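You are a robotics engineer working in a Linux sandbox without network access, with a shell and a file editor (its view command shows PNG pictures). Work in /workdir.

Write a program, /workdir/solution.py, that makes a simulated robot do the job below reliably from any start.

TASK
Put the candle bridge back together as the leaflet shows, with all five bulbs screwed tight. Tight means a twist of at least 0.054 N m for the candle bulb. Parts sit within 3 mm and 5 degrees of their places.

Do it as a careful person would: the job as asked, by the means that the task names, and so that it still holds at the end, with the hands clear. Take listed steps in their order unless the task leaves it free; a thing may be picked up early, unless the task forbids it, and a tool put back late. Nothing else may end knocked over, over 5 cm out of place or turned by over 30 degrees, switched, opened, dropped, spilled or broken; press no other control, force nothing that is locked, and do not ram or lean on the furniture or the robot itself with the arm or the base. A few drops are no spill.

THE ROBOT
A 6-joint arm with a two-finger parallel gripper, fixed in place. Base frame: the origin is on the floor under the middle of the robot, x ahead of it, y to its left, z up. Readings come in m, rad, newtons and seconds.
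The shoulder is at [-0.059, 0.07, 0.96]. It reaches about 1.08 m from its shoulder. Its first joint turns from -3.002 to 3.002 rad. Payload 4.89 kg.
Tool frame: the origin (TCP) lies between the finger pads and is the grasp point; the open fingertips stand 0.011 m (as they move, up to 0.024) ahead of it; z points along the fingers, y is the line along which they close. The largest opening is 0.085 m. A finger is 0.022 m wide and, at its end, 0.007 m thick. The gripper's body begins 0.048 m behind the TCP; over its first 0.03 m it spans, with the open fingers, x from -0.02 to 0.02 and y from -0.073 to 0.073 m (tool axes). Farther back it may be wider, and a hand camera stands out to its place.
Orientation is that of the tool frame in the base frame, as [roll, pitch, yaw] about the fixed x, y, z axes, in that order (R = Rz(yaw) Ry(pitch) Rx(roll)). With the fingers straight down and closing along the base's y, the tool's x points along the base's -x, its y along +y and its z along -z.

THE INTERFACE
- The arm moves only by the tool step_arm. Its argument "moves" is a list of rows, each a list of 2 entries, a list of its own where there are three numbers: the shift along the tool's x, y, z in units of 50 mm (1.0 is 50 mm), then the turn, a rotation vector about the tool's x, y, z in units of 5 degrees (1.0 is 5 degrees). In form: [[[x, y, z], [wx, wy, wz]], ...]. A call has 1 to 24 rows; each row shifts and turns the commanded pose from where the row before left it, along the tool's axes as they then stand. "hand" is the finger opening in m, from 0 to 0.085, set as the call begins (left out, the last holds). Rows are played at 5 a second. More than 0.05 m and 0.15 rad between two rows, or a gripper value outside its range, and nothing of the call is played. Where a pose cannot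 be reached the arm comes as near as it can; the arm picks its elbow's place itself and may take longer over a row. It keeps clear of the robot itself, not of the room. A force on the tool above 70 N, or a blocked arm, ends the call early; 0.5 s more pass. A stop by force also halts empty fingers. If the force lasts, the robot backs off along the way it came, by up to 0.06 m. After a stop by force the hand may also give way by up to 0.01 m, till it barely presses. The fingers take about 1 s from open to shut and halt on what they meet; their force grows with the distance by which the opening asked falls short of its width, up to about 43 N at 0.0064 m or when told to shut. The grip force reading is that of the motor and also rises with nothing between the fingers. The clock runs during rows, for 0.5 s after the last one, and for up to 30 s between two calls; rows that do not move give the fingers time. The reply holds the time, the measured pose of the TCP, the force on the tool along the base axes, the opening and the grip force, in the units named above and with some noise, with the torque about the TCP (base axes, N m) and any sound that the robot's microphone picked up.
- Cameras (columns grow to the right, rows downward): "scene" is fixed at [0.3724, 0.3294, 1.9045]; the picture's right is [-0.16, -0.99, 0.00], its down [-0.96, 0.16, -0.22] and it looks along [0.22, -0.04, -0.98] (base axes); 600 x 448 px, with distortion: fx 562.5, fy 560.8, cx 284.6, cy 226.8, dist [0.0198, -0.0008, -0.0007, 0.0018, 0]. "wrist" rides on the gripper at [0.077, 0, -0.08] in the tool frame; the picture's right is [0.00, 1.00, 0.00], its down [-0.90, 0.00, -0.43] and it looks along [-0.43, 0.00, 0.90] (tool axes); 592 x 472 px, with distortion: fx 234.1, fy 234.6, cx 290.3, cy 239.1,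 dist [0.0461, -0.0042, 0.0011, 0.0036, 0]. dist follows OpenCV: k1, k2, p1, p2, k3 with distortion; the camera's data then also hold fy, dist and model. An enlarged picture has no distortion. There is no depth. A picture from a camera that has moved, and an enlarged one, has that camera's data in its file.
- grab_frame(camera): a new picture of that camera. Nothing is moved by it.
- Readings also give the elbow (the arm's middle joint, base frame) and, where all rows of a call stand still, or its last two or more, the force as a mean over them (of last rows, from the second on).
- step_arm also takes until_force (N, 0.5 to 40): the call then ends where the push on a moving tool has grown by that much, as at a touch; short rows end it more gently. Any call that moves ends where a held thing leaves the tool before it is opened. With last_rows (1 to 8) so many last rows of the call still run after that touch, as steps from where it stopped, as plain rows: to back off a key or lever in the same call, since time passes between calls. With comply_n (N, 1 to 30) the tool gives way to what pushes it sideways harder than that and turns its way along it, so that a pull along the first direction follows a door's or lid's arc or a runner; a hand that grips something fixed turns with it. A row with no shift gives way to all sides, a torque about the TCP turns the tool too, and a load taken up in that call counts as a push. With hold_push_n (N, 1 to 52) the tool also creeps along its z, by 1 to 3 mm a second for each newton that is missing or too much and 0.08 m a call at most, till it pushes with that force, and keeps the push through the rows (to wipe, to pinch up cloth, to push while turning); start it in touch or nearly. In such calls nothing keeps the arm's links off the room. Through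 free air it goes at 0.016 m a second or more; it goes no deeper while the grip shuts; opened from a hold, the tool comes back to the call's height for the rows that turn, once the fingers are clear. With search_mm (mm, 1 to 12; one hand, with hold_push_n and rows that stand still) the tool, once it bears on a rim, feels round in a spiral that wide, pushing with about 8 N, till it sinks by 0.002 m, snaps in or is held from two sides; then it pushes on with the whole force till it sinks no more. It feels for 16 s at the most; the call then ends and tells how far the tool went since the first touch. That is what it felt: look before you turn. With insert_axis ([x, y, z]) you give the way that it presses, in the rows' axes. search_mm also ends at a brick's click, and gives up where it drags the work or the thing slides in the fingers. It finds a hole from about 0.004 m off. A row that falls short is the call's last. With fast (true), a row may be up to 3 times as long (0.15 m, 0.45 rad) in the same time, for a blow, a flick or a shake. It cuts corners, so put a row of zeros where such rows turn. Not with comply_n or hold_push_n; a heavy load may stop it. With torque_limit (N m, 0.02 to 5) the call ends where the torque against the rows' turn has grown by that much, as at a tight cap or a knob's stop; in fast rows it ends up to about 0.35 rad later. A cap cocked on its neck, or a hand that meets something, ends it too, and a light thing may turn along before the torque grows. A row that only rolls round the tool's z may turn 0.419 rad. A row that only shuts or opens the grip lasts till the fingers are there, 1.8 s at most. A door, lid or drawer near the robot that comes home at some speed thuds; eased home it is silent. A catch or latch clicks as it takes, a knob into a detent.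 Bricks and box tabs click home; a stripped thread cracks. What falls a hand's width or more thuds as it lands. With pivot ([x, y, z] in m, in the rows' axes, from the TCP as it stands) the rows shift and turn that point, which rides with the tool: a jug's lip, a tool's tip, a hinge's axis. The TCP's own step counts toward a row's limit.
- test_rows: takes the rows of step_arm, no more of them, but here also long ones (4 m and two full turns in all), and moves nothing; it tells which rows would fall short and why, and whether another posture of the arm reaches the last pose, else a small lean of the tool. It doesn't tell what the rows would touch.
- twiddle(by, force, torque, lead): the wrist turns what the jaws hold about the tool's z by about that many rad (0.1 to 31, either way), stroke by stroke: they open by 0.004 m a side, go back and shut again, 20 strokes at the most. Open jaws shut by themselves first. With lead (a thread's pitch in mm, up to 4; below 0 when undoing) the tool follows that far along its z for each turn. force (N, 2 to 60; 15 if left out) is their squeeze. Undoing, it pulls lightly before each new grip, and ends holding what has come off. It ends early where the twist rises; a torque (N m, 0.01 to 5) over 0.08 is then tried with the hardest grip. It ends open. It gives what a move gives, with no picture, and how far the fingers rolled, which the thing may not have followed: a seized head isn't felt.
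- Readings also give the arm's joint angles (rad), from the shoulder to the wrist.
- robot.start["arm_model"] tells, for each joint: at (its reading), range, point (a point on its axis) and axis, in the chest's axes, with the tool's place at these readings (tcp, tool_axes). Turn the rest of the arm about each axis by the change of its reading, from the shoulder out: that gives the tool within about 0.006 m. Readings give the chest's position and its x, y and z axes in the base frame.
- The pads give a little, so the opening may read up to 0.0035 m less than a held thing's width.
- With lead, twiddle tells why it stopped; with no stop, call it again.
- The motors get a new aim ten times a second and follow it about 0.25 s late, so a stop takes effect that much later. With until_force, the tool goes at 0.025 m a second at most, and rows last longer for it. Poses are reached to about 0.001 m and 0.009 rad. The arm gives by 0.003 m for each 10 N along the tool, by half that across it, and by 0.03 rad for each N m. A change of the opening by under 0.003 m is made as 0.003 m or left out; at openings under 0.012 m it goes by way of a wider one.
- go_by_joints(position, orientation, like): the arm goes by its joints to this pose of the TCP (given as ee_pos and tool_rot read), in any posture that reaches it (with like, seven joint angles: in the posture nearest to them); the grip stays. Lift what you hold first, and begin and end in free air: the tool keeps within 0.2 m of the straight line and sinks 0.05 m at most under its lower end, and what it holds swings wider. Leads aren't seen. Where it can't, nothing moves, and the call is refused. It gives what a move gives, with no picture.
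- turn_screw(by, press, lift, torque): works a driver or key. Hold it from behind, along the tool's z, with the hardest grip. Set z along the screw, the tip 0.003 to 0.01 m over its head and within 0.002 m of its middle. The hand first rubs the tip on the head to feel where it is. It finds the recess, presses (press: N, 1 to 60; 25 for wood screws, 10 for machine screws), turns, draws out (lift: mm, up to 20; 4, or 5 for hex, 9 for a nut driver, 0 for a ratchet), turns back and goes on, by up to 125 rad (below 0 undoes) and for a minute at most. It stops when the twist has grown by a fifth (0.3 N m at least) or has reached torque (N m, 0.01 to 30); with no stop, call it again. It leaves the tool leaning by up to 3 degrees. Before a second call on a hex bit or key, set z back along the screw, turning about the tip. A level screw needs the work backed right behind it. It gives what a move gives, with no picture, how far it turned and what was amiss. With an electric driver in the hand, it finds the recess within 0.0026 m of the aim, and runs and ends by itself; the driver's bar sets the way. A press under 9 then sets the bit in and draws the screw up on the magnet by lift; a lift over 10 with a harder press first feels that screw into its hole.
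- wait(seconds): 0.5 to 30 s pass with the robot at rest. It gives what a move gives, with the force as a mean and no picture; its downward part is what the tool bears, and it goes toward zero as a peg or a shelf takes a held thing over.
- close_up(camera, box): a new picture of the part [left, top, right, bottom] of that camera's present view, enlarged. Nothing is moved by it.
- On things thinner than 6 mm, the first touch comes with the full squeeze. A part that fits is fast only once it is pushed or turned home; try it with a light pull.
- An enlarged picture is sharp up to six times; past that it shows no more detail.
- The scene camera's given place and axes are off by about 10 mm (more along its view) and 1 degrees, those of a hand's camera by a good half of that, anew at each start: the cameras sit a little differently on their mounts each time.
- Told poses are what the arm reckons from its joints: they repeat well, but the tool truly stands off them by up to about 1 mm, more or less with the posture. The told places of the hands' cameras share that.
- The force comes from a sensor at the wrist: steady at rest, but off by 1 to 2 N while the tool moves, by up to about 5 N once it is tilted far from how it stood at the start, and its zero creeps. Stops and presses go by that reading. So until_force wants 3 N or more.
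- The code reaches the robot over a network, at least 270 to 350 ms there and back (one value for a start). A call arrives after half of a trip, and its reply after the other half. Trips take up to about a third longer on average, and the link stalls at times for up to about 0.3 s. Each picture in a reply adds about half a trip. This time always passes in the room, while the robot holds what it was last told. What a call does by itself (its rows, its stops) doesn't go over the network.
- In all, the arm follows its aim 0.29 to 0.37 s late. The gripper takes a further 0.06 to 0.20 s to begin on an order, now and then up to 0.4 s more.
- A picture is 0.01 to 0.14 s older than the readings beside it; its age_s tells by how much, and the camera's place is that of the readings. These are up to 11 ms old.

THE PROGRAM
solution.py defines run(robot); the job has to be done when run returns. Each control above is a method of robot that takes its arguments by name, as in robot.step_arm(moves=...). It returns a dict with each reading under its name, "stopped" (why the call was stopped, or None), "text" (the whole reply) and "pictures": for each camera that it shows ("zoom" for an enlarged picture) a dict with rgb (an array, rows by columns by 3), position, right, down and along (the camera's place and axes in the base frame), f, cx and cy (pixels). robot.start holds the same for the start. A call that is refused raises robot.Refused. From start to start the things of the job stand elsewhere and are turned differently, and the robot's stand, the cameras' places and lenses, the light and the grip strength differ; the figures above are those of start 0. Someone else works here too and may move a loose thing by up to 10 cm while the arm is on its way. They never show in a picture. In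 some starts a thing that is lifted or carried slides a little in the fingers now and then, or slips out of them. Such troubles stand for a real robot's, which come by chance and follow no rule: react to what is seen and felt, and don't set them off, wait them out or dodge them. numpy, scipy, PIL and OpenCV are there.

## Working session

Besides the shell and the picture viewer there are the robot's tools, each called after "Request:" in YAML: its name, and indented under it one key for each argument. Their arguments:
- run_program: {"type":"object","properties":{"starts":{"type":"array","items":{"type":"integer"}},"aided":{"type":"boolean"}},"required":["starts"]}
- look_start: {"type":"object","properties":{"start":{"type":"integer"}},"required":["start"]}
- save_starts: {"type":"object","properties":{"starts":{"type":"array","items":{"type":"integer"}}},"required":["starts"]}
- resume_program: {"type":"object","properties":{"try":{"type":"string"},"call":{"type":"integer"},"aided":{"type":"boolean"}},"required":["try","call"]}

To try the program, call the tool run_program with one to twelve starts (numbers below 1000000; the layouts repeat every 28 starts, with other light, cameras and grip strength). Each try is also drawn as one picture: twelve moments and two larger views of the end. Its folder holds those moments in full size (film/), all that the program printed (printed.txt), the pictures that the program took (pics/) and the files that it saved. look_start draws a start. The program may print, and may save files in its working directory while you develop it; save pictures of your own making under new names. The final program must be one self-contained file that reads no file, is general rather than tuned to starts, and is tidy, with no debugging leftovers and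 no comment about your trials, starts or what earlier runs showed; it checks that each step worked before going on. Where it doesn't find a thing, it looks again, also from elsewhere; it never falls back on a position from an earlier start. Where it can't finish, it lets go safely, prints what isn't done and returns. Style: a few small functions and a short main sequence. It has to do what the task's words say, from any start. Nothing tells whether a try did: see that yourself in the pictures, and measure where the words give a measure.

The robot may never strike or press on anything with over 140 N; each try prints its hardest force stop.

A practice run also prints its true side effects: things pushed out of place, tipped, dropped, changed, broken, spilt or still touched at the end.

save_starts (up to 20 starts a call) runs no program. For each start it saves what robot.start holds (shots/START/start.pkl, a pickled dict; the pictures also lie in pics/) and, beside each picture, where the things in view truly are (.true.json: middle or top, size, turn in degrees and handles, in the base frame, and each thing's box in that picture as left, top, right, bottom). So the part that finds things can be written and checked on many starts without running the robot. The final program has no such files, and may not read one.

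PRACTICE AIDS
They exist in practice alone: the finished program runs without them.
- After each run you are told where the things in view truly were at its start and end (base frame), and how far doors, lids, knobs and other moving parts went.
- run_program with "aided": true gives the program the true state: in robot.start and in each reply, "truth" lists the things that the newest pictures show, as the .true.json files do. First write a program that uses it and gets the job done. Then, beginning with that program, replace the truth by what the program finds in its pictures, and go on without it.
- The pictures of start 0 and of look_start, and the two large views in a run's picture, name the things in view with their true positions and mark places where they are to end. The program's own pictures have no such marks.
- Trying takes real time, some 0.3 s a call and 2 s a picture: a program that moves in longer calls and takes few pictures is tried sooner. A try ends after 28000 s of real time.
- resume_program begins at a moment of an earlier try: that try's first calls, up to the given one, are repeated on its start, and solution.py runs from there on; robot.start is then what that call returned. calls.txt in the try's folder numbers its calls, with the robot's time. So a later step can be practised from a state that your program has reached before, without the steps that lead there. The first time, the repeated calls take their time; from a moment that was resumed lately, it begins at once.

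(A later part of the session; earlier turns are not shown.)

```bash
cd /workdir; cat src/60_scene.py src/65_parts.py src/70_plan.py
```

```text
# ---------------------------------------------------------------- what stands on the table

BOARDS = PEG_BOARD, HOLE_BOARD, VALVE_RACK
MOUNT_SPREAD = np.diag([6 * MM, 6 * MM, 10 * MM, 0.7 * DEG, 0.7 * DEG, 0.7 * DEG])


def random_yaws(count):
    return pose(axes=turn(UP * RANDOM.uniform(0, 2 * np.pi, (count, 1))))


def standing_at(search, rest, count=4000):
    """The best pose by colour of a large thing, whose pose at the origin is given."""
    seeds = search.seeds(random_yaws(count) @ rest)
    return search.best(seeds, on_table(15 * MM, 8 * DEG)) if len(seeds) else None


def settle(thing, views, others):
    """Fit a large standing thing to its edges; returns how well it fits."""
    align(thing, views, others, on_table(8 * MM, 3 * DEG))
    return refine(thing, views, others, on_table(10 * MM, 3 * DEG, 2 * MM), (4, 2.5, 1.5))


def settle_either_way(shape, frame, views, others):
    """Fit a board as it stands and turned round; returns the better fit and the board."""
    tries = [Thing(shape, frame @ pose(axes=turn(UP * flip))) for flip in (0, np.pi)]
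    return max(((settle(thing, views, others), thing) for thing in tries), key=lambda fit: fit[0])


def find_large(shape, rest, views, others):
    """Look for the bridge or the leaflet anywhere in the views."""
    search = ColourSearch(shape, views)
    search.rule_out(others, 10 * MM)
    for _ in range(3):
        frame = standing_at(search, rest, 8000)
        thing = None if frame is None else Thing(shape, frame)
        support = thing and settle(thing, views, others)
        NOTE('large', shape.name, support, thing and search.share(thing))
        if thing and min(support, search.share(thing)) > 0.2 and support + search.share(thing) > 0.75:
            return thing
    raise Trouble(f'the {shape.name} is not in view')


def find_slabs(views, bridge):
    """Rough poses of the three wooden slabs that stand beside the bridge."""
    search, frames = ColourSearch(HOLE_BOARD, views), []
    search.rule_out([bridge])
    for _ in BOARDS:
        frames.append(standing_at(search, pose(bridge.pose[2, 3] * UP)))
        if frames[-1] is None:
            raise Trouble('a board is not in view')
        search.rule_out([Thing(HOLE_BOARD, frames[-1])], 20 * MM)
    return frames


def name_boards(frames, views, others):
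    """The peg board, the hole board and the valve rack, told apart by how well they fit at the slabs' poses."""
    fits = []
    for shape in BOARDS:
        search = ColourSearch(shape, views)
        search.rule_out(others)
        tries = [settle_either_way(shape, search.improve(frame, on_table(10 * MM, 4 * DEG), 5, 80), views, others) for frame in frames]
        fits.append([(support + search.share(board), board) for support, board in tries])
    NOTE('boards', np.array([[score for score, _ in row] for row in fits]))
    best = max(([fits[kind][slab] for kind, slab in enumerate(order)] for order in itertools.permutations(range(3))),
               key=lambda choice: sum(score for score, _ in choice))
    if min(score for score, _ in best) < 1:
        raise Trouble('a board is not in view')
    return [thing for _, thing in best]


def seen_alone(bridge, view, others):
    """Where the bridge seems to stand in one view, whatever the camera's error; and how well it fits there."""
    alone = Thing(BRIDGE, bridge.pose)
    for edges in edges_of(alone, [view], others, 25 * MM):
        across = np.linalg.svd((view.eye - alone.middle)[None])[2][1:]
        shifts = np.array(list(itertools.product(np.arange(-25, 26) * MM, repeat=2))) @ across
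        alone.pose = shifted(alone.pose, shifts[edges.score(shifts @ edges.normals.T).argmax()])
    return alone, refine(alone, [view], others, free_pose(8 * MM, 1.5 * DEG), (4, 3, 3, 2, 2, 1.5, 1, 1))


def calibrate(bridge, views, others):
    """Find the camera's true place on the hand from views of the bridge that differ in the hand's attitude."""
    camera = views[0].camera
    spread = np.concatenate([MOUNT_SPREAD.diagonal(), on_table(20 * MM, 2 * DEG, 20 * MM).diagonal()])

    def errors(values):
        camera.mount, change = np.split(values * spread, 2)
        points = carry(nudged(bridge.pose, change, bridge.middle), BRIDGE_MARKS)
        return np.concatenate([values, *[(view.project(points)[0] - pixels).ravel() for view, pixels in seen]])

    for _ in range(2):
        fits = [(view, *seen_alone(bridge, view, others)) for view in views]
        seen = [(view, view.project(carry(alone.pose, BRIDGE_MARKS))[0]) for view, alone, support in fits if support > 0.6]
        camera.mount, change = np.split(least_squares(errors, np.zeros(12), loss='soft_l1').x * spread, 2)
        bridge.pose = nudged(bridge.pose, change, bridge.middle)
    return refine(bridge, views, others, on_table(5 * MM, 1 * DEG, 5 * MM), (2, 1.5, 1, 1, 0.7, 0.7, 0.7), MOUNT_SPREAD)

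# ---------------------------------------------------------------- finding the loose parts

RESTING_LEANS = {RING: [0], FIR: [0, 0, 99], TOADSTOOL: [0, 0, 70], SLEEVE: [0, 0, 90], BULB: [90, 90, 90, 0]}
FLOORS, BLOCK_TOPS = [0, 0, 0, 0, 11, 12, 21], [21, 45, 72, 99]
PEG_LENGTH = {RING: 0, SLEEVE: 0, FIR: 12 * MM, TOADSTOOL: 12 * MM, BULB: 10.3 * MM}


def set_down(shape, leans, floors):
    """Poses of a part that leans by these angles, in random directions, with its lowest point at these heights."""
    frames = random_yaws(len(leans)) @ pose(axes=turn(X * leans[:, None]))
    return shifted(frames, (floors - carry(frames, shape.hull)[..., 2].min(1))[:, None] * UP)


def misfit(shape, frames, things):
    """How far the part floats over the things or sinks into them (a peg may be in a hole), for each pose."""
    gaps = distance_to(things, carry(frames, shape.hull), 30 * MM)
    peg = (shape.hull[:, 2] < PEG_LENGTH[shape] - 0.05 * MM) & (frames[:, 2, 2, None] > 0.98)
    return np.maximum(gaps.min(1), -np.where(peg, 0, gaps).min(1))


def end_over_end(part):
    return Thing(part.shape, nudged(part.pose, np.concatenate([[0, 0, 0], np.pi * part.pose[:3, 0]]), part.middle))


def fit_part(part, views, others, spread):
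    """Fit a part that is roughly in place to the edges in the views, without spinning it; returns how well it fits."""
    views, across = [view for view in views if view.holds(part.middle)], part.pose[:3, 0]
    align(part, views, others, spread / 2)
    support = refine(part, views, others, spread, (1.5, 1, 0.6, 0.5))
    part.pose = pose(part.pose[:3, 3], axes_from(part.axis, across))
    return support


def plainly_gone(part, views):
    """Tells whether the views show other colours where a part should be."""
    matched, seen = ColourSearch(part.shape, views).tally(part.pose[None])
    return matched[0] < -0.1 * part.shape.one_side and matched[0] < -0.3 * seen[0]


def likeliest(search, seeds, spread, table, others):
    """The part that the best seeds lead to, either way round, and its merit from colour, edges and footing."""
    shape, fits = search.shape, []
    seeds = seeds[np.argsort(-search.match(seeds))[:60]]
    seeds = seeds[np.argsort(np.maximum(misfit(shape, seeds, [table, *others]), 3 * MM), kind='stable')[:3]]
    first = Thing(shape, search.best(seeds, 1.7 * spread))
    for part in [first, end_over_end(first)] if shape in (RING, BULB) else [first]:
        part.pose = search.improve(part.pose, spread, 5, 100)
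        support = fit_part(part, search.maps, others, spread + free_pose(0.3 * MM, 0.5 * DEG))
        unsound = ramp(misfit(shape, part.pose[None], [table, *others])[0], 2 * MM, 12 * MM)
        upside_down = part.axis[2] < -0.5
        fits.append((support + 0.3 * search.share(part) - 0.3 * unsound - 0.12 * upside_down, part))
    return max(fits, key=lambda fit: fit[0])


def find_kind(shape, views, table, known, region, thorough):
    """All parts of one kind whose middles lie in a region (a test for points); a thorough search includes the bridge."""
    search, found, misses, count = ColourSearch(shape, views), [], 0, 3000 if thorough else 1200
    bridges = [thing for thing in known if thing.shape is BRIDGE]
    search.rule_out(without(known, *bridges) if thorough and shape is not TOADSTOOL else known, but='wood')
    search.rule_out(bridges if shape is SLEEVE and not thorough else [])

    def seeds(leans):
        floors = table.pose[2, 3] + RANDOM.choice(FLOORS + BLOCK_TOPS if thorough else FLOORS, count) * MM
        frames = search.seeds(set_down(shape, leans * DEG, floors))
        return frames[region(carry(frames, shape.middle[None])[:, 0])]

    while misses < (10 if thorough else 4):
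        resting, leaning = seeds(RANDOM.choice(RESTING_LEANS[shape], count)), seeds(RANDOM.uniform(0, 115, count))
        if min(len(resting), len(leaning)) < 3 or search.match(resting).max() < 0.12 * shape.one_side:
            break
        merit, part = likeliest(search, resting, on_table(3 * MM, 7 * DEG), table, known + found)
        if merit < 1.05:
            other_merit, other = likeliest(search, leaning, free_pose(3 * MM, 7 * DEG), table, known + found)
            if other_merit > merit + 0.06:
                merit, part = other_merit, other
        if merit > 0.62 and search.share(part) > 0.1:
            found.append(part)
        else:
            misses += 1
        search.rule_out([part])
    return found


def find_parts(views, table, known, region, thorough=False):
    """The loose parts that the views show in a region."""
    for view in views:
        view.hide_behind(known)
    found = []
    for shape in RESTING_LEANS:
        found += find_kind(shape, views, table, known + found, region, thorough)
    return found


def fit_in_hand(part, view):
    """How well the held part fits a picture, and the part: as it was taken, unless it has plainly slid in the fingers."""
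    rocking = 0.3 if part.shape is RING else 0.1

    def spread(shift, lean):
        return np.diag([shift * MM, 0.3 * MM, shift * MM, *np.array([rocking, 1, rocking]) * lean * DEG]) @ in_axes(view.tool)

    def rough(frame):
        seen = Thing(part.shape, frame)
        align(seen, [view], [], spread(2, 4))
        return refine(seen, [view], [], spread(3, 8), (2, 1.5, 1)), seen

    def polished(seen, rounds, doubt):
        supports = [fit_part(seen, [view], [], spread(1.5, 4)) for _ in range(rounds)]
        return supports[-1] - doubt, seen

    fits = [polished(Thing(part.shape, part.pose), 1, 0)]
    if fits[0][0] < 0.85:
        slid = nudged(part.pose, RANDOM.standard_normal((100, 6)) @ spread(5, 12), view.tool[:3, 3])
        fits += [polished(seen, 3, 0.08) for _, seen in sorted(map(rough, slid), key=lambda fit: -fit[0])[:4]]
    return max(fits, key=lambda fit: fit[0])

# ---------------------------------------------------------------- planning paths and viewpoints

TRAVEL_ROOM = 25 * MM


def room_on_way(joints, opening, things, load=None):
    """Room for arm, hand and load (its hull in the tool frame) in each posture."""
    tools = tool_at(joints)
    room = np.minimum(room_for_arm(joints, things, TRAVEL_ROOM), room_for_hand(tools, opening, things, TRAVEL_ROOM))
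    return room if load is None else np.minimum(room, distance_to(things, carry(tools, load), TRAVEL_ROOM).min(-1))


def postures_above(joints):
    """A posture itself, and some with the tool higher up, drawn in or set upright."""
    tool = tool_at(joints)
    inward = unit((SHOULDER - tool[:3, 3]) * [1, 1, 0])
    options = [joints]
    for rise in 0.04, 0.09, 0.15, 0.22, 0.3, 0.38:
        tries = joints_for(shifted(tool, rise * UP + np.array([0, 0.15, 0.4, 0.8])[:, None] * rise * inward))
        options += list(tries[np.isfinite(tries[:, 0])][:1])
    swing, lift, bend, _, _, roll = joints
    options += [np.array([swing, lift - back, bend, lift - back + bend, np.pi / 2, roll]) for back in (0.25, 0.5)]
    return options + [joints - [0, back, 0, back, 0, 0] for back in (0.25, 0.5)]


def postures_about(joints):
    """Some postures, drawn by chance, that have the tool higher up."""
    options = np.clip(joints + RANDOM.normal(0, [0.3, 0.3, 0.3, 0.5, 0.5, 0.3], (150, 6)), JOINT_LOW, JOINT_HIGH)
    return postures_above(joints) + list(options[tool_at(options)[:, 2, 3] > tool_at(joints)[2, 3] + 0.05][:40])


def route(start, goal, opening, things, load=None):
    """The shortest clear way between two postures that is found over raised postures at both ends."""
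    ends = tool_at(np.array([start, goal]))
    end_room = room_on_way(np.array([start, goal]), opening, things, load)

    @functools.cache
    def clear(first, last):
        dense = np.linspace(first, last, 3 * len(joint_line(np.array(first), np.array(last))) + 1)
        from_ends = length(tool_at(dense)[:, None, :3, 3] - ends[:, :3, 3])
        needed = np.minimum((end_room - 1 * MM + 0.15 * np.maximum(from_ends - 0.01, 0)).min(1), 0.9 * TRAVEL_ROOM)
        return np.all(room_on_way(dense, opening, things, load) >= np.maximum(needed, min(end_room.min() - 1 * MM, 3 * MM)))

    for postures in postures_above, postures_about:
        ways = np.array([[start, first, last, goal] for first, last in itertools.product(postures(start), postures(goal))])
        for way in ways[np.argsort(length(np.diff(tool_at(ways)[..., :3, 3], axis=1)).sum(1))]:
            if all(clear(tuple(way[leg]), tuple(way[leg + 1])) for leg in (0, 2, 1)):
                return np.vstack([joint_line(a, b) for a, b in zip(way, way[1:]) if np.any(a != b)] or [goal])
    raise Trouble('no clear way for the arm')


def effort(start, joints):
    """A measure of how long the arm takes from one posture to others."""
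    return length((joints - start) * [1, 1, 1, 0.6, 0.6, 0.4])


def viewpoints(arm, points, distance, slant, things, screens, earlier=(), novelty=0.0):
    """Postures, best first, from which the camera sees the points past the screens at about this slant.

    They look from another side than the earlier views; with novelty the hand is also turned differently.
    """
    grid = np.array(list(itertools.product(np.arange(0, 360, 30), (8, 22, 36, 50), np.arange(0, 360, 30), (1, 1.3))))
    outward = heading(grid[:, 0] * DEG, (90 - grid[:, 1]) * DEG)
    eyes = points.mean(0) + outward * distance * grid[:, 3:]
    gaze = pose(arm.camera_on_tool[:3, 3], turn(-9 * DEG * Y))
    tools = pose(eyes, axes_from(-outward, heading(grid[:, 2] * DEG))) @ inverse(gaze)
    joints = joints_for(tools)
    cost = 1.5 * np.abs(grid[:, 1] * DEG - slant) + 0.4 * effort(arm.joints, joints) + grid[:, 3]
    for view in earlier:
        cost += 3 * np.maximum(40 * DEG - angle(outward, view.eye - points.mean(0)), 0)
        cost += novelty * np.maximum(110 * DEG - length(turn_between(tools, view.tool)), 0)
    order = np.flatnonzero(np.isfinite(cost) & (tools[:, 2, 2] < -0.5))
    order = order[room_on_way(joints[order], WIDE_OPEN, things) > 0.95 * TRAVEL_ROOM]
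    places, index = np.unique(eyes[order], axis=0, return_inverse=True)
    hidden = 1 - in_sight(points + 0 * places[:, None], places[:, None], screens).mean(-1)
    return joints[order[np.argsort(cost[order] + 4 * hidden[index.ravel()])]]
```

```bash
cd /workdir; cat src/75_grasp.py
```

```text
# ---------------------------------------------------------------- planning grasps and releases

# A grip is the tool's pose in the frame of the held part.
ASIDE_LEANS = {RING: [0], SLEEVE: [0, 90], BULB: [90], FIR: [99], TOADSTOOL: [70]}
STEEPEST = 62 * DEG
LIFT, HOVER, RETREAT, LET_GO = 80 * MM, 22 * MM, 55 * MM, 8 * MM

Grasp = namedtuple('Grasp', 'cost frame grip width opening')


class Seat(namedtuple('Seat', 'shape x y entry depth')):
    """A place on the bridge (mm): where a part's foot meets it, and how much lower the part ends."""

    def frame(self, bridge, sunk=None):
        return bridge.pose @ pose(np.array([self.x, self.y, self.entry - (self.depth if sunk is None else sunk / MM)]) * MM)

    def __str__(self):
        return f'{self.shape.name} at {self.x:+d} mm'


SEATS = [*[Seat(shape, *post, depth) for shape, depth in ((RING, 64), (SLEEVE, 60), (BULB, 10.3)) for post in POSTS],
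         *[Seat(shape, *place, 12) for shape, place in zip((FIR, FIR, TOADSTOOL), BRIDGE_HOLES)]]


def spins(count):
    return pose(axes=turn(UP * np.linspace(0, 2 * np.pi, count, endpoint=False)[:, None]))


def tilt(tools):
    return angle(tools[..., :3, 2], -UP)


def grips_at(points, axes, side, depth, widths):
    """Grips that have points of a part this far beside the pads' middle and behind their tips."""
    on_pad = np.column_stack([side, 0 * side, fingertip(widths) - depth])
    return pose(points - np.einsum('nij,nj->ni', axes, on_pad), axes)


def outer_radii(shape, step):
    """Heights along a turned part, and its radius at each."""
    outline = np.vstack([spaced(a, b, step / 3) for a, b in shape.pieces[0].sides])
    radii = np.zeros(int(shape.high[2] / step) + 1)
    np.maximum.at(radii, np.int32(outline[:, 1] / step), outline[:, 0])
    return (np.arange(len(radii)) + 0.5) * step, radii


def crosswise_grips(shape, for_seat):
    """Grips across a part, with their widths and costs; for seating, only those on its widest stretch."""
    step = 0.5 * MM
    heights, radii = outer_radii(shape, step)
    widest = heights[radii > radii.max() - 0.1 * MM]
    stations = widest.mean() + np.arange(-9, 10) * (18 * MM if shape is SLEEVE else 6 * MM)
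    within = widest if for_seat else heights
    slant, station, side, depth = np.array(list(itertools.product(
        np.arange(*((-170, 181) if not for_seat else (-60, 61) if shape is RING else (-10, 61)), 10) * DEG,
        stations[(stations > within[0]) & (stations < within[-1])],
        np.array([0, -4, 4, -7, 7]) * MM, np.array([2, 4, 6, 9, 14]) * MM))).T
    axes = turn(Y * (np.pi - slant)[:, None])
    along = heights - station[:, None]
    beside, behind = np.abs(side[:, None] + along * axes[:, 2, :1]), depth[:, None] - along * axes[:, 2, 2:]
    under_pad = (beside < 10 * MM) & (behind > 1 * MM) & (behind < 35 * MM)
    half = np.where(under_pad, radii, 0).max(1)
    touching = step * np.sum(under_pad & (radii > half[:, None] - 0.3 * MM), 1)
    off_pad = np.hypot(np.maximum(beside - 12 * MM, 0), np.maximum(-behind - 1 * MM, 0))
    wider = np.sqrt(np.maximum(radii ** 2 - off_pad ** 2, 0).max(1)) - half
    widths = 2 * (radii.max() - np.floor((radii.max() - half) / MM) * MM)
    grips = grips_at(station[:, None] * UP, axes, side, depth, widths)
    body = hand_spheres(2 * radii.max())
    clear = room_for_spheres(carry(grips, body[:, :3]), body[:, 3], [Thing(shape, pose())], 5 * MM) > 1 * MM
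    costs = (1.5 * ramp(touching, np.clip(np.ptp(widest), 5 * MM, 16 * MM), 0) + 0.03 * np.abs(side) / MM + 0.04 * (14 - depth / MM)
             + 0.015 * np.abs(station - max(widest.mean(), widest[-1] - 15 * MM)) / MM + 0.5 * wider / MM
             + for_seat * (slant / STEEPEST) ** 2)
    keep = clear & (wider < 0.8 * MM) & (touching >= (4 * MM if for_seat else 1 * MM)) & (half > 3.5 * MM)
    return grips[keep], widths[keep], costs[keep]


def lengthwise_grips(shape):
    """Grips from end to end of a slender part, with their widths and costs."""
    skew, roll, side, depth = np.array(list(itertools.product(
        np.arange(-16, 17, 4) * DEG, np.arange(-180, 180, 15) * DEG, np.arange(-8, 9, 2) * MM, np.array([3.5, 5.5]) * MM))).T
    span = shape.high[2]
    axes = turn(X * np.pi / 2) @ turn(UP * skew[:, None]) @ turn(Y * roll[:, None])
    across, down = (span / 2 * np.abs(axes[:, 2, k]) for k in (0, 2))
    widths = np.round(span * np.cos(skew) / MM) * MM
    costs = 0.5 + 0.1 * (np.abs(side) + across) / MM + 3 * np.abs(skew) + 0.2 * (5.5 - depth / MM)
    keep = np.abs(side) + across < 8.5 * MM
    return grips_at(span / 2 * UP, axes, side, depth + down, widths)[keep], widths[keep], costs[keep]


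@functools.cache
def grips_for(shape, for_seat):
    """Grips, their widths and their costs: those by which a part can be seated, or all by which it can be moved."""
    families = [crosswise_grips(shape, for_seat)] + ([] if for_seat or shape is RING else [lengthwise_grips(shape)])
    return [np.concatenate(column) for column in zip(*families)]


def way_up(tools):
    """The most upright direction along which the fingers slide off a part."""
    closing = tools[..., :3, 1]
    return unit(UP - closing * closing[..., 2:])


def room_above(tools, ways, heights, opening, things, enough=12 * MM):
    """Least room for hand and arm while the tool rises along some ways to these heights."""
    room = np.full(len(tools), np.inf)
    for height in heights:
        alive = np.flatnonzero(room > 0)
        raised = shifted(tools[alive], height * ways[alive])
        room[alive] = np.minimum(room[alive], room_for_hand(raised, opening, things, enough))
        if height in (heights[0], heights[-1]):
            room[alive] = np.minimum(room[alive], room_for_arm(joints_for(raised), things, enough))
    return room


def cheapest(prior, extra, batch, patience):
    """Index and cost of a good option. Extra costs are worked out batch by batch, in the order of the prior ones."""
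    order = np.argsort(prior)[:np.isfinite(prior).sum()]
    best, lowest = None, np.inf
    while len(order) and patience and prior[order[0]] < lowest - 0.2:
        some, order = order[:batch], order[batch:]
        costs = prior[some] + extra(some)
        if costs.min() < lowest:
            best, lowest = some[costs.argmin()], costs.min()
        patience -= best is not None
        batch *= 1 if best is not None or batch > 2000 else 2
    return best, lowest


def strain(tools):
    """What tool poses cost by their nearness to the joints' limits; without end where they are out of reach."""
    joints = joints_for(tools)
    margin = np.minimum(joints - JOINT_LOW, JOINT_HIGH - joints).min(1)
    return np.where(np.isfinite(margin), 0.5 * ramp(margin, 0.4, 0), np.inf)


def cramp(tools, things):
    """What tool poses cost by the arm's nearness to things."""
    return 2 * ramp(room_for_arm(joints_for(tools), things, TRAVEL_ROOM), TRAVEL_ROOM, 0)


def best_release(frames, costs, grip, width, rise, things):
    """The best of some poses in which a held part can be brought down from a height and let go; and its cost."""
    tools, body = frames @ grip, hand_spheres(width)

    def extra(some):
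        low = room_for_hand(tools[some], width + LET_GO, things, 3 * MM)
        cost, at = np.full(len(some), np.inf), tools[some[low > 1 * MM]]
        room = room_above(at, 0 * at[:, 0, :3] + UP, np.linspace(rise / 7, rise, 7), width + LET_GO, things, 6 * MM)
        spare = room_for_spheres(carry(at, body[:, :3]), body[:, 3], things, 25 * MM)
        cost[low > 1 * MM] = np.where(room > 1.5 * MM, 2 * ramp(room, 6 * MM, 0) + ramp(spare, 25 * MM, 0), np.inf)
        return cost + ramp(low, 3 * MM, 0)

    best, cost = cheapest(costs + strain(tools) + cramp(tools, things), extra, 36, 3)
    return (None if best is None else frames[best]), cost


def turning(tools, start):
    """What it costs to turn the hand from one pose to others."""
    return 0.3 * np.sqrt(length(turn_between(start, tools)))


def release_on_seat(seat, bridge, grip, width, things, start):
    """The best pose in which to let go of a part at its seat: fully home if the hand has room for that."""
    depth = 5 * MM if seat.shape is BULB else seat.depth * MM
    shorts = [short for short in np.array([0, 4, 10, 20, 30]) * MM if short < 0.5 * depth]
    frames = np.concatenate([seat.frame(bridge, depth - short) @ spins(36) for short in shorts])
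    costs = np.repeat(shorts, 36) / (15 * MM) + turning(frames @ grip, start)
    return best_release(frames, costs, grip, width, depth + RETREAT, things)


def free_places(shape, table, things, count=8):
    """Poses on the table that are far from other things and within easy reach, and what each costs.

    A part that is laid down there points along -y; the hand must then be able to take it from that side.
    """
    spots = carry(table.pose, np.array(list(itertools.product(np.arange(0.12, 1, 0.02), np.arange(0.07, 0.55, 0.02), [0]))))
    room = np.minimum(*(distance_to(without(things, table), spots + height * UP, 0.11) for height in (10 * MM, 80 * MM)))
    costs = np.where(room > 45 * MM, 20 * (0.11 - room) + 0.5 * RANDOM.random(len(spots)), np.inf)
    costs += 10 * np.maximum(np.abs(length((spots - SHOULDER)[:, :2]) - 0.6) - 0.12, 0)
    costs += 10 * np.maximum(0.14 - carry(inverse(table.pose), spots)[:, 1], 0)
    chosen = []
    for spot in np.argsort(costs)[:np.isfinite(costs).sum()]:
        if len(chosen) < count and np.all(length(spots[chosen] - spots[spot]) > 0.07):
            chosen.append(spot)
    places, costs = (pose(spots[chosen])[:, None] @ spins(12)).reshape(-1, 4, 4), np.repeat(costs[chosen], 12)
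    for slant in [0] if shape is RING else [35 * DEG, 55 * DEG]:
        again = places @ pose(10 * MM * UP, axes_from(heading(np.pi / 2, slant - np.pi / 2), Y))
        room = room_on_way(joints_for(again), 0.04, without(things, table))
        costs += np.minimum(strain(again), 1) + 3 * ramp(room, TRAVEL_ROOM, 0)
    best = np.argsort(costs)[:48]
    return places[best], costs[best]


def lowest_of_hand(tools, opening):
    """Height of the hand's lowest point in each tool pose."""
    spheres = np.vstack([finger_spheres(opening)[0], hand_spheres(opening)])
    return (carry(tools, spheres[:, :3])[..., 2] - spheres[:, 3]).min(-1)


def release_aside(shape, places, place_costs, grip, width, things, start):
    """The best pose in which to lay a part down at one of the places: as it would rest, or else nearly so."""
    leans = np.repeat(np.unique([*ASIDE_LEANS[shape], 0, 30, 45, 60, 75, 90]), 24)
    attitudes = pose(axes=turn(X * leans[:, None] * DEG)) @ np.tile(spins(24), (len(leans) // 24, 1, 1))
    lowest = carry(attitudes, shape.hull)[..., 2].min(1)
    drops = np.maximum(lowest - lowest_of_hand(attitudes @ grip, width + LET_GO) + 1.5 * MM, 0)
    attitudes = shifted(attitudes, (drops - lowest)[:, None] * UP - carry(attitudes, shape.middle[None])[:, 0] * [1, 1, 0])
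    topples = np.minimum(np.abs(leans[:, None] - ASIDE_LEANS[shape]).min(1), np.where((leans == 0) & (shape is not BULB), 30, 90))
    tools = attitudes @ grip
    costs = (tilt(tools) / STEEPEST) ** 2 + 2 * np.abs(tools[:, 2, 1]) + drops / (3 * MM) + topples / 15
    chosen = np.argsort(np.where(tilt(tools) < STEEPEST, costs, np.inf))[:12]
    frames = (places[:, None] @ attitudes[chosen]).reshape(-1, 4, 4)
    costs = (place_costs[:, None] + costs[chosen]).ravel() + turning(frames @ grip, start) / 2
    return best_release(frames, costs, grip, width, LIFT, things)


def best_openings(tools, width, things):
    """For each grasp of a part of this width: what the lack of room costs, and the opening to come in with."""
    costs, openings, alive = np.full(len(tools), np.inf), np.zeros(len(tools)), np.arange(len(tools))
    for gap, price in (1.5 * MM, 1.2), (2.5 * MM, 0.6), (5 * MM, 0):
        gap = min(gap, (WIDE_OPEN - width) / 2)
        low = room_for_hand(tools[alive], width + 2 * gap, things, 3 * MM)
        alive, low = alive[low > 1.2 * MM], low[low > 1.2 * MM]
        room = room_above(tools[alive], way_up(tools[alive]), np.array([4, 12, 22, 35, 55, 80]) * MM, width + 2 * gap, things, 5 * MM)
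        cost = np.where(room > 1.2 * MM, price + 0.3 * ramp(low, 2.5 * MM, 1 * MM) + 1.5 * ramp(room, 5 * MM, 1 * MM), np.inf)
        better = cost < costs[alive]
        costs[alive[better]], openings[alive[better]] = cost[better], width + 2 * gap
    return costs, openings


def plan_grasp(part, others, for_seat, release_cost, failed):
    """The best grasp of a part, unlike the failed ones; release_cost(grip, width) tells what a grip costs later on."""
    grips, widths, costs = grips_for(part.shape, for_seat)
    level = np.cross(UP + 1e-6 * X, part.axis)
    ends = [part, end_over_end(part)] if part.shape is SLEEVE and part.axis[2] < 0.9 else [part]
    frames = np.concatenate([pose(end.pose[:3, 3], axes_from(end.axis, np.cross(level, end.axis))) @ spins(24) for end in ends])
    frame_of, grip_of = np.indices((len(frames), len(grips))).reshape(2, -1)
    upright = (frames[:, 2, :3] @ grips[:, :3, 2].T).ravel() < -np.cos(STEEPEST)
    frame_of, grip_of = frame_of[upright], grip_of[upright]
    tools = frames[frame_of] @ grips[grip_of]
    prior = costs[grip_of] + (tilt(tools) / STEEPEST) ** 2 + 2 * np.abs(tools[:, 2, 1]) + strain(tools)
    for tool in failed:
        if length(tool[:3, 3] - part.middle) < 60 * MM:
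            prior += 2 * (np.abs(tools[:, :3, 1] @ tool[:3, 1]) > 0.9) + 2 * (tools[:, :3, 2] @ tool[:3, 2] > 0.99)
    later = functools.cache(lambda index: release_cost(grips[index], widths[index]))
    openings = np.zeros(len(tools))

    def extra(some):
        now, total = np.full((2, len(some)), np.inf)
        for width in np.unique(widths[grip_of[some]]):
            alike = np.flatnonzero(widths[grip_of[some]] == width)
            now[alike], openings[some[alike]] = best_openings(tools[some[alike]], width, others)
        now += cramp(tools[some], others)
        for k in np.argsort(now + prior[some])[:np.isfinite(now).sum()]:
            total[k] = now[k] + later(grip_of[some[k]])
            if len(np.unique(grip_of[some[np.isfinite(total)]])) > 2:
                break
        return total

    best, cost = cheapest(prior, extra, 200, 4)
    return None if best is None else Grasp(cost, frames[frame_of[best]], grips[grip_of[best]], widths[grip_of[best]], openings[best])


def ways_out(part, table, solids, loose):
    """Directions in which a part can be pushed to an open place, how far that is, and what each costs."""
    edges = [np.arctan2(*solid.pose[1::-1, 0]) + np.arange(4) * np.pi / 2 for solid in solids if solid.distance(part.hull, 0.03).min() < 0.03]
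    ways = heading(np.concatenate([*edges, np.arange(0, 360, 20) * DEG]))
    travels = np.arange(0, 0.36, 0.01)
    places = part.hull[::3] + ways[:, None, None] * travels[:, None, None]
    walls, crowd = (distance_to(things, places, 30 * MM).min(-1) for things in (solids, loose))
    inside = carry(inverse(table.pose), places)[..., :2]
    rims = np.minimum(inside.min((2, 3)), 0.6 - inside[..., 1].max(2))
    passable = np.cumprod(walls > np.minimum(walls[:, :1], 0) - 5 * MM, 1) > 0
    costs = (travels / 0.1 + 4 * ramp(np.minimum(walls, crowd), 28 * MM, 0) + 6 * ramp(rims, 0.12, 0.04)
             + 2 * np.maximum.accumulate(ramp(crowd, 0, -3 * MM), 1) + 3 * np.maximum.accumulate(ramp(walls, -1 * MM, -5 * MM), 1))
    costs[~passable | (travels < 25 * MM) | (rims < 0.04)] = np.inf
    return ways, travels[costs.argmin(1)], costs.min(1)


def plan_sweep(part, table, solids, loose, fixed):
    """First and last pose of the shut fingers for pushing a part out of a tight place."""
    ways, travels, costs = ways_out(part, table, solids, loose)
    standing = [other for other in loose if other.axis[2] > 0.9]
    leans = np.vstack([[0, 0, 0], *[lean * DEG * heading(np.arange(4) * np.pi / 2) for lean in (12, 24)]])
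    attitudes = (pose(axes=turn(leans))[:, None] @ spins(12) @ pose(axes=turn(np.pi * Y))).reshape(-1, 4, 4)
    tips = carry(attitudes, fingertip(0) * UP[None])[:, 0] * [1, 1, 0] + lowest_of_hand(attitudes, 0)[:, None] * UP
    way, attitude, side, back = np.array(list(itertools.product(
        np.argsort(costs)[:8], range(len(attitudes)), range(-12, 13, 4), (18, 24, 30, 38, 46)))).T
    foot = part.middle * [1, 1, 0] + (part.hull[:, 2].min() + 3 * MM) * UP
    starts = pose(foot + 0 * ways[way], axes_from(UP, ways[way])) @ shifted(
        attitudes[attitude], np.column_stack([-back, side, 0 * side]) * MM - tips[attitude])
    pushes = ways[way] * (travels[way] + (back - 15) * MM)[:, None]
    prior = (costs[way] + np.abs(side) / 8 + back / 60 + 2 * tilt(starts) + 0.5 * np.abs(attitudes[attitude, 1, 1])
             + strain(starts) + strain(shifted(starts, pushes)))

    def extra(some):
        room = room_above(starts[some], 0 * pushes[some] + UP, np.array([0, 6, 14, 25, 45, 80]) * MM, 0, [part, *loose, *fixed], 4 * MM)
        free = np.flatnonzero(room > 1.5 * MM)
        room[free] = np.minimum(room[free], room_above(starts[some[free]], pushes[some[free]], np.linspace(1, 0.05, 14), 0, fixed + standing, 4 * MM))
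        return np.where(room > 1.5 * MM, ramp(room, 3 * MM, 1.5 * MM), np.inf)

    best, _ = cheapest(prior, extra, 200, 3)
    return None if best is None else (starts[best], shifted(starts[best], pushes[best]))
```

```bash
cd /workdir; sed -n 1,300p src/80_job.py
```

```text
# ---------------------------------------------------------------- knowing the table

TABLE_HEIGHT_GUESS = 0.74


def box_corners(middle, half):
    return middle + np.array(list(itertools.product((-1, 1), repeat=3))) * half


def table_grey(views, aim):
    """The colour in which the camera shows the bare table."""
    around = aim + 0.35 * np.sqrt(RANDOM.random((3000, 1))) * heading(RANDOM.uniform(0, 2 * np.pi, 3000))
    colours = np.vstack([sample(view.smooth * view.free[..., None], view.project(around)[0]) for view in views])
    colours = colours[colours.min(1) > 5]
    tint = np.ptp(np.log(colours), axis=1)
    return np.median(colours[tint < np.median(tint)], 0)


class Workplace:
    """The arm together with what it knows of the table, and its ways of finding that out."""

    def __init__(self, robot):
        self.arm = Arm(robot)
        self.bridge = self.table = self.leaflet = self.held = None
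        self.boards, self.furniture, self.loose, self.filled = [], [], [], []
        self.grip = np.eye(4)

    def seated(self, bridge, but=None):
        return [Thing(seat.shape, seat.frame(bridge)) for seat in self.filled if seat != but]

    @property
    def solids(self):
        return [self.bridge, *self.boards, self.leaflet, *self.seated(self.bridge)]

    @property
    def fixed(self):
        return self.solids + self.furniture

    @property
    def things(self):
        return self.fixed + self.loose

    def travel(self, goal, opening=None):
        """Go to a posture on a clear way."""
        arm = self.arm
        load = self.held and carry(inverse(self.grip), self.held.hull)
        rows = route(arm.joints, goal, max(arm.opening, opening or 0), self.things, load)
        stopped = arm.follow(tool_at(rows), **({} if opening is None else {'hand': opening}))
        if stopped:
            raise Trouble(stopped)

    def view_of(self, points, frame_points, distance, slant, earlier=(), novelty=0.0, subject=None):
        """Go to a good viewpoint for some points (of a subject) and take a picture that holds the frame points."""
        screens = without(self.things, subject)
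        for joints in viewpoints(self.arm, points, distance, slant * DEG, self.things, screens, earlier, novelty)[:4]:
            try:
                self.travel(joints, WIDE_OPEN)
            except Trouble:
                continue
            return self.arm.look(frame_points)
        raise Trouble('no viewpoint can be reached')

    def overview(self, aim, turned):
        """Three wide views from high over a place."""
        arm = self.arm
        bearing = np.arctan2(*(aim - SHOULDER)[1::-1]) + turned
        ahead, left = heading(bearing), heading(bearing + np.pi / 2)
        middle = (SHOULDER + ahead * np.clip(length((aim - SHOULDER)[:2]) - 0.06, 0.4, 0.62)) * [1, 1, 0]
        height = aim[2] + 0.45
        arm.move(shifted(arm.tool, (height - arm.tool[2, 3]) * UP), 0.04, hand=WIDE_OPEN)
        views = []
        for side in np.array([1, 0, -1]) * np.copysign(0.27, (arm.tool[:3, 3] - middle) @ left):
            goal = joints_for(pose(middle + side * left + height * UP, axes_from(-UP, -ahead)))
            if np.isfinite(goal[0]):
                arm.follow(tool_at(joint_line(arm.joints, goal)))
                views.append(arm.look())
        return views

    def find_fixtures(self):
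        """Find bridge, boards and leaflet in wide views of the place that the room's camera is aimed at."""
        scene, views = self.arm.robot.start['pictures']['scene'], []
        aim = scene['position'] + np.array(scene['along']) * (TABLE_HEIGHT_GUESS - scene['position'][2]) / scene['along'][2]
        for turned in 0, 0.5, -0.5:
            views += self.overview(aim, turned)
            self.arm.camera.grey = table_grey(views, aim)
            try:
                self.bridge = find_large(BRIDGE, pose(aim[2] * UP), views, [])
                refine(self.bridge, views, [], on_table(10 * MM, 3 * DEG, 10 * MM), (4, 3, 2, 2), MOUNT_SPREAD)
                self.boards = name_boards(find_slabs(views, self.bridge), views, [self.bridge])
                leaning = pose(self.bridge.pose[2, 3] * UP, turn(X * LEAFLET_SLOPE))
                self.leaflet = find_large(LEAFLET, leaning, views, [self.bridge, *self.boards])
                return views
            except Trouble as trouble:
                print(f'looking again: {trouble}')
        raise Trouble('the work place was not recognised')

    def locate_table(self):
        """The valve rack is fixed to the table, with its left side towards the bridge."""
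        rack = self.boards[2]
        if carry(inverse(rack.pose), self.bridge.middle)[0] > 0:
            rack.pose = rack.pose @ pose(axes=turn(np.pi * UP))
        frame = rack.pose @ TABLE_FROM_RACK
        frame[2, 3] = self.bridge.pose[2, 3]
        self.table = Thing(TABLE, frame)
        self.furniture = [self.table, Thing(SURROUNDINGS, frame)]

    def bridge_views(self, distances_and_slants):
        """Views of the whole bridge from different sides, with the hand turned differently."""
        marks, outline, views = carry(self.bridge.pose, BRIDGE_MARKS) + 25 * MM * UP, self.bridge.hull, []
        for distance, slant in distances_and_slants:
            views.append(self.view_of(marks, outline + 0.1 * (outline - self.bridge.middle), distance, slant, views, 1.0))
        return views

    def table_views(self, columns=3, rows=2, distance=0.42, slant=5):
        """Views that cover the table's working part, patch by patch."""
        views, half = [], np.array([0.5 / columns + 0.025, 0.25 / rows + 0.035, 0.02])
        for column in range(columns):
            for row in range(rows)[::-1 if column % 2 else 1]:
                middle = np.array([0.02 + (column + 0.5) / columns, 0.01 + 0.5 * (row + 0.5) / rows, 0.03])
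                patch = carry(self.table.pose, box_corners(middle, half))
                views.append(self.view_of((patch + patch.mean(0)) / 2, patch, distance, slant, views[-1:] if slant > 20 else ()))
        return views

    def get_bearings(self):
        """Find the large things, calibrate the camera on the bridge, measure them again and find the parts."""
        wide = self.find_fixtures()
        self.locate_table()
        before = self.bridge.pose
        close = self.bridge_views([(0.33, 10), (0.28, 40), (0.4, 40), (0.28, 40), (0.33, 25), (0.28, 40)])
        calibrate(self.bridge, close, [self.leaflet])
        for thing in *self.boards, self.leaflet, *self.furniture:
            thing.pose = self.bridge.pose @ inverse(before) @ thing.pose
        settle(self.leaflet, wide + close, [self.bridge])
        views = self.table_views()
        self.boards = name_boards([board.pose for board in self.boards], views, [self.bridge, self.leaflet])
        self.locate_table()
        self.loose = find_parts(close + views, self.table, self.solids, self.on_the_table)

    def on_the_table(self, points):
        local = carry(inverse(self.table.pose), points)
        return np.all((local > [0, -0.015, -0.01]) & (local < [1.15, 0.7, 0.25]), -1)

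    def survey(self, thorough):
        """Find everything anew; a thorough survey looks more closely, and from the sides."""
        views = self.table_views(4, 3, 0.3, 25) if thorough else self.table_views()
        screens = [self.leaflet, *self.boards]
        if refine(self.bridge, views, self.solids, on_table(2 * MM, 0.5 * DEG), (2, 1.5, 1)) < 0.5:
            self.bridge = find_large(BRIDGE, pose(self.table.pose[2, 3] * UP), views, screens[:1])
            self.bridge.pose[2, 3] = self.table.pose[2, 3]
        for thing in screens:
            if refine(thing, views, self.solids, on_table(2 * MM, 0.5 * DEG), (2, 1.5, 1)) < 0.4:
                settle(thing, views, self.solids)
        views += self.bridge_views([(0.3, 35), (0.3, 35)])
        self.loose = find_parts(views, self.table, self.solids, self.on_the_table, thorough)
        NOTE('survey', thorough, self.loose)

    def inspect(self, part):
        """Look at a part from two sides and find anew what lies around it; returns the part as it is now."""
        middle, views = part.middle, []
        for slant in 20, 35:
            frame_points = box_corners(middle, np.array([0.07, 0.07, 0.03]))
            views.append(self.view_of(part.hull[::5], frame_points, 0.25, slant, views, subject=part))
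        for thing in self.bridge, *self.boards:
            refine(thing, views, self.things, on_table(1 * MM, 0.2 * DEG), (2, 1, 0.7))

        def near(points):
            return self.on_the_table(points) & (length((points - middle)[..., :2]) < 70 * MM)

        before = [old for old in self.loose if near(old.middle)]
        rest = without(self.loose, *before)
        on_bridge = self.bridge.distance(part.hull, 5 * MM).min() < 3 * MM and middle[2] > self.table.pose[2, 3] + 22 * MM
        found = find_parts(views, self.table, self.solids + rest, near, on_bridge)
        hidden = [old for old in without(before, part) if not plainly_gone(old, views)
                  and all(length(new.middle - old.middle) > 20 * MM for new in found if new.shape is old.shape)]
        self.loose = rest + found + hidden
        NOTE('inspect', part, found, hidden)
        alike = [new for new in found if new.shape is part.shape]
        if not alike:
            raise Trouble(f'the {part.shape.name} is not where it was')
        return min(alike, key=lambda new: length(new.middle - middle))

    def measure_grip(self):
        """See how the held part sits in the fingers."""
        part = Thing(self.held, self.arm.tool @ inverse(self.grip))
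        view = self.arm.look(np.vstack([part.middle + 1.3 * (part.hull - part.middle), box_corners(part.middle, 15 * MM)]))
        view.mask(hand_boxes(self.arm.opening)[:4], 0.5 * MM)
        merit, seen = fit_in_hand(part, view)
        NOTE('held', seen, merit, (seen.middle - part.middle) @ view.tool[:3, :3] / MM, angle(seen.axis, part.axis) / DEG)
        if merit < 0.5:
            raise Trouble(f'the {part.shape.name} is not seen in the fingers')
        self.grip = inverse(seen.pose) @ view.tool

    def bridge_in(self, view):
        """Follow the bridge if it has slid. Returns it as it seems to stand from the posture of this view."""
        fits = []
        for reach in 0.5, 2, 5:
            bridge = Thing(BRIDGE, self.bridge.pose)
            screens = self.seated(bridge) + self.loose + ([Thing(self.held, view.tool @ inverse(self.grip))] if self.held else [])
            align(bridge, [view], screens, on_table(reach * MM, 0.2 * reach * DEG))
            fits.append((refine(bridge, [view], screens, on_table(1 * MM, 0.3 * DEG), (1.5, 1, 0.7)) - 0.02 * reach, bridge))
            if fits[-1][0] > 0.72:
                break
        support, bridge = max(fits, key=lambda fit: fit[0])
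        NOTE('slid', np.array([fit[0] for fit in fits]), (bridge.middle - self.bridge.middle) / MM)
        if support < 0.35:
            raise Astray('the bridge is not where it was')
        self.bridge.pose = bridge.pose
        refine(bridge, [view], screens, free_pose(0.7 * MM, 0.15 * DEG), (1, 0.6, 0.5))
        NOTE('bridge', bridge)
        return bridge

    def surroundings(self, seat):
        """Corners of the space around a seat that a picture of it should hold."""
        return box_corners(seat.frame(self.bridge, min(seat.depth, 30) * MM)[:3, 3], np.array([0.06, 0.06, 0.05]))

    def height_in(self, seat, view, bridge):
        """How far over its home a view shows the part in a seat; None if it shows none."""
        screens, search = [bridge, *self.seated(bridge, seat), *self.loose], ColourSearch(seat.shape, [view])
        spread, fits = np.diag([0.4 * MM, 0.4 * MM, 2 * MM, 1.5 * DEG, 1.5 * DEG, 0]), []
        for height in np.arange(0, seat.depth - 1, 5) * MM:
            part = Thing(seat.shape, seat.frame(bridge, seat.depth * MM - height))
            fits.append((fit_part(part, [view], screens, spread) + 0.2 * search.share(part), part))
            if fits[-1][0] > 0.8:
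                break
        support, part = max(fits, key=lambda fit: fit[0])
        off = part.pose[:3, 3] - seat.frame(bridge)[:3, 3]
        NOTE('sits', part, support, off / MM, angle(part.axis, bridge.axis) / DEG)
        return off[2] if support > 0.55 and length(off[:2]) < 2.5 * MM else None


# ---------------------------------------------------------------- the job

SCREW_HEIGHT, SET_IN, THREAD_PITCH = 32 * MM, 5 * MM, 1.8
TWIST = 0.13
HOME = 2.8 * MM


class Job(Workplace):
    """Handling of the parts."""

    def __init__(self, robot):
        super().__init__(robot)
        self.failed, self.finished = [], []

    # ---- choosing what to take

    def grasp_for_seat(self, part, seat):
        others = without(self.things, part)
        return plan_grasp(part, others, True, lambda grip, width: release_on_seat(
            seat, self.bridge, grip, width, others, self.arm.tool)[1], self.failed)

    def grasp_to_move(self, part):
        others, places = without(self.things, part), free_places(part.shape, self.table, self.things)
        return plan_grasp(part, others, False, lambda grip, width: release_aside(
            part.shape, *places, grip, width, others, self.arm.tool)[1], self.failed)

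    def sweep_for(self, part):
        return plan_sweep(part, self.table, self.solids, without(self.loose, part), self.fixed)

    def failures_at(self, part):
        return sum(length(tool[:3, 3] - part.middle) < 50 * MM for tool in self.failed)

    def crowding(self, part):
        """Grows as other things come near a part, and with the grasps that failed there."""
        room = distance_to(without(self.things, part, self.table), part.hull[part.hull[:, 2] > part.middle[2]], 40 * MM).min()
        return self.failures_at(part) - room / (50 * MM)

    def easiest(self, seat):
        """The loose part that seems easiest to take for a seat."""
        parts = sorted((part for part in self.loose if part.shape is seat.shape), key=self.crowding)
        if not parts:
            raise Astray(f'no {seat.shape.name} is in view')
        for plan in functools.partial(self.grasp_for_seat, seat=seat), self.grasp_to_move, self.sweep_for:
            for part in parts if len(parts) > 1 else ():
                if plan(part):
                    return part
        return parts[0]

    # ---- taking and moving parts

    def rise(self, height, way=UP):
        stopped = self.arm.move(shifted(self.arm.tool, height * way), 0.015, until_force=20)
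        if stopped:
            raise Trouble(stopped)

    def descend(self, tool, way, heights, force):
        """Come in along a way to a tool pose, through these heights (mm) over it; stop at a touch."""
        return self.arm.follow(shifted(tool, np.array(heights)[:, None] * MM * way), until_force=force)

    def pick(self, part, grasp):
        """Take a part and lift it clear."""
        arm, tool = self.arm, grasp.frame @ grasp.grip
        way = way_up(tool)
        self.failed.append(tool)
        self.travel(joints_for(shifted(tool, LIFT * way)), grasp.opening)
        seen = Thing(part.shape, grasp.frame)
        view = arm.look(seen.middle + 1.5 * (seen.hull - seen.middle))
        support = fit_part(seen, [view], without(self.things, part), on_table(2 * MM, 3 * DEG * length(part.axis[:2])))
        NOTE('pre', seen, support, (seen.middle - part.middle) / MM)
```

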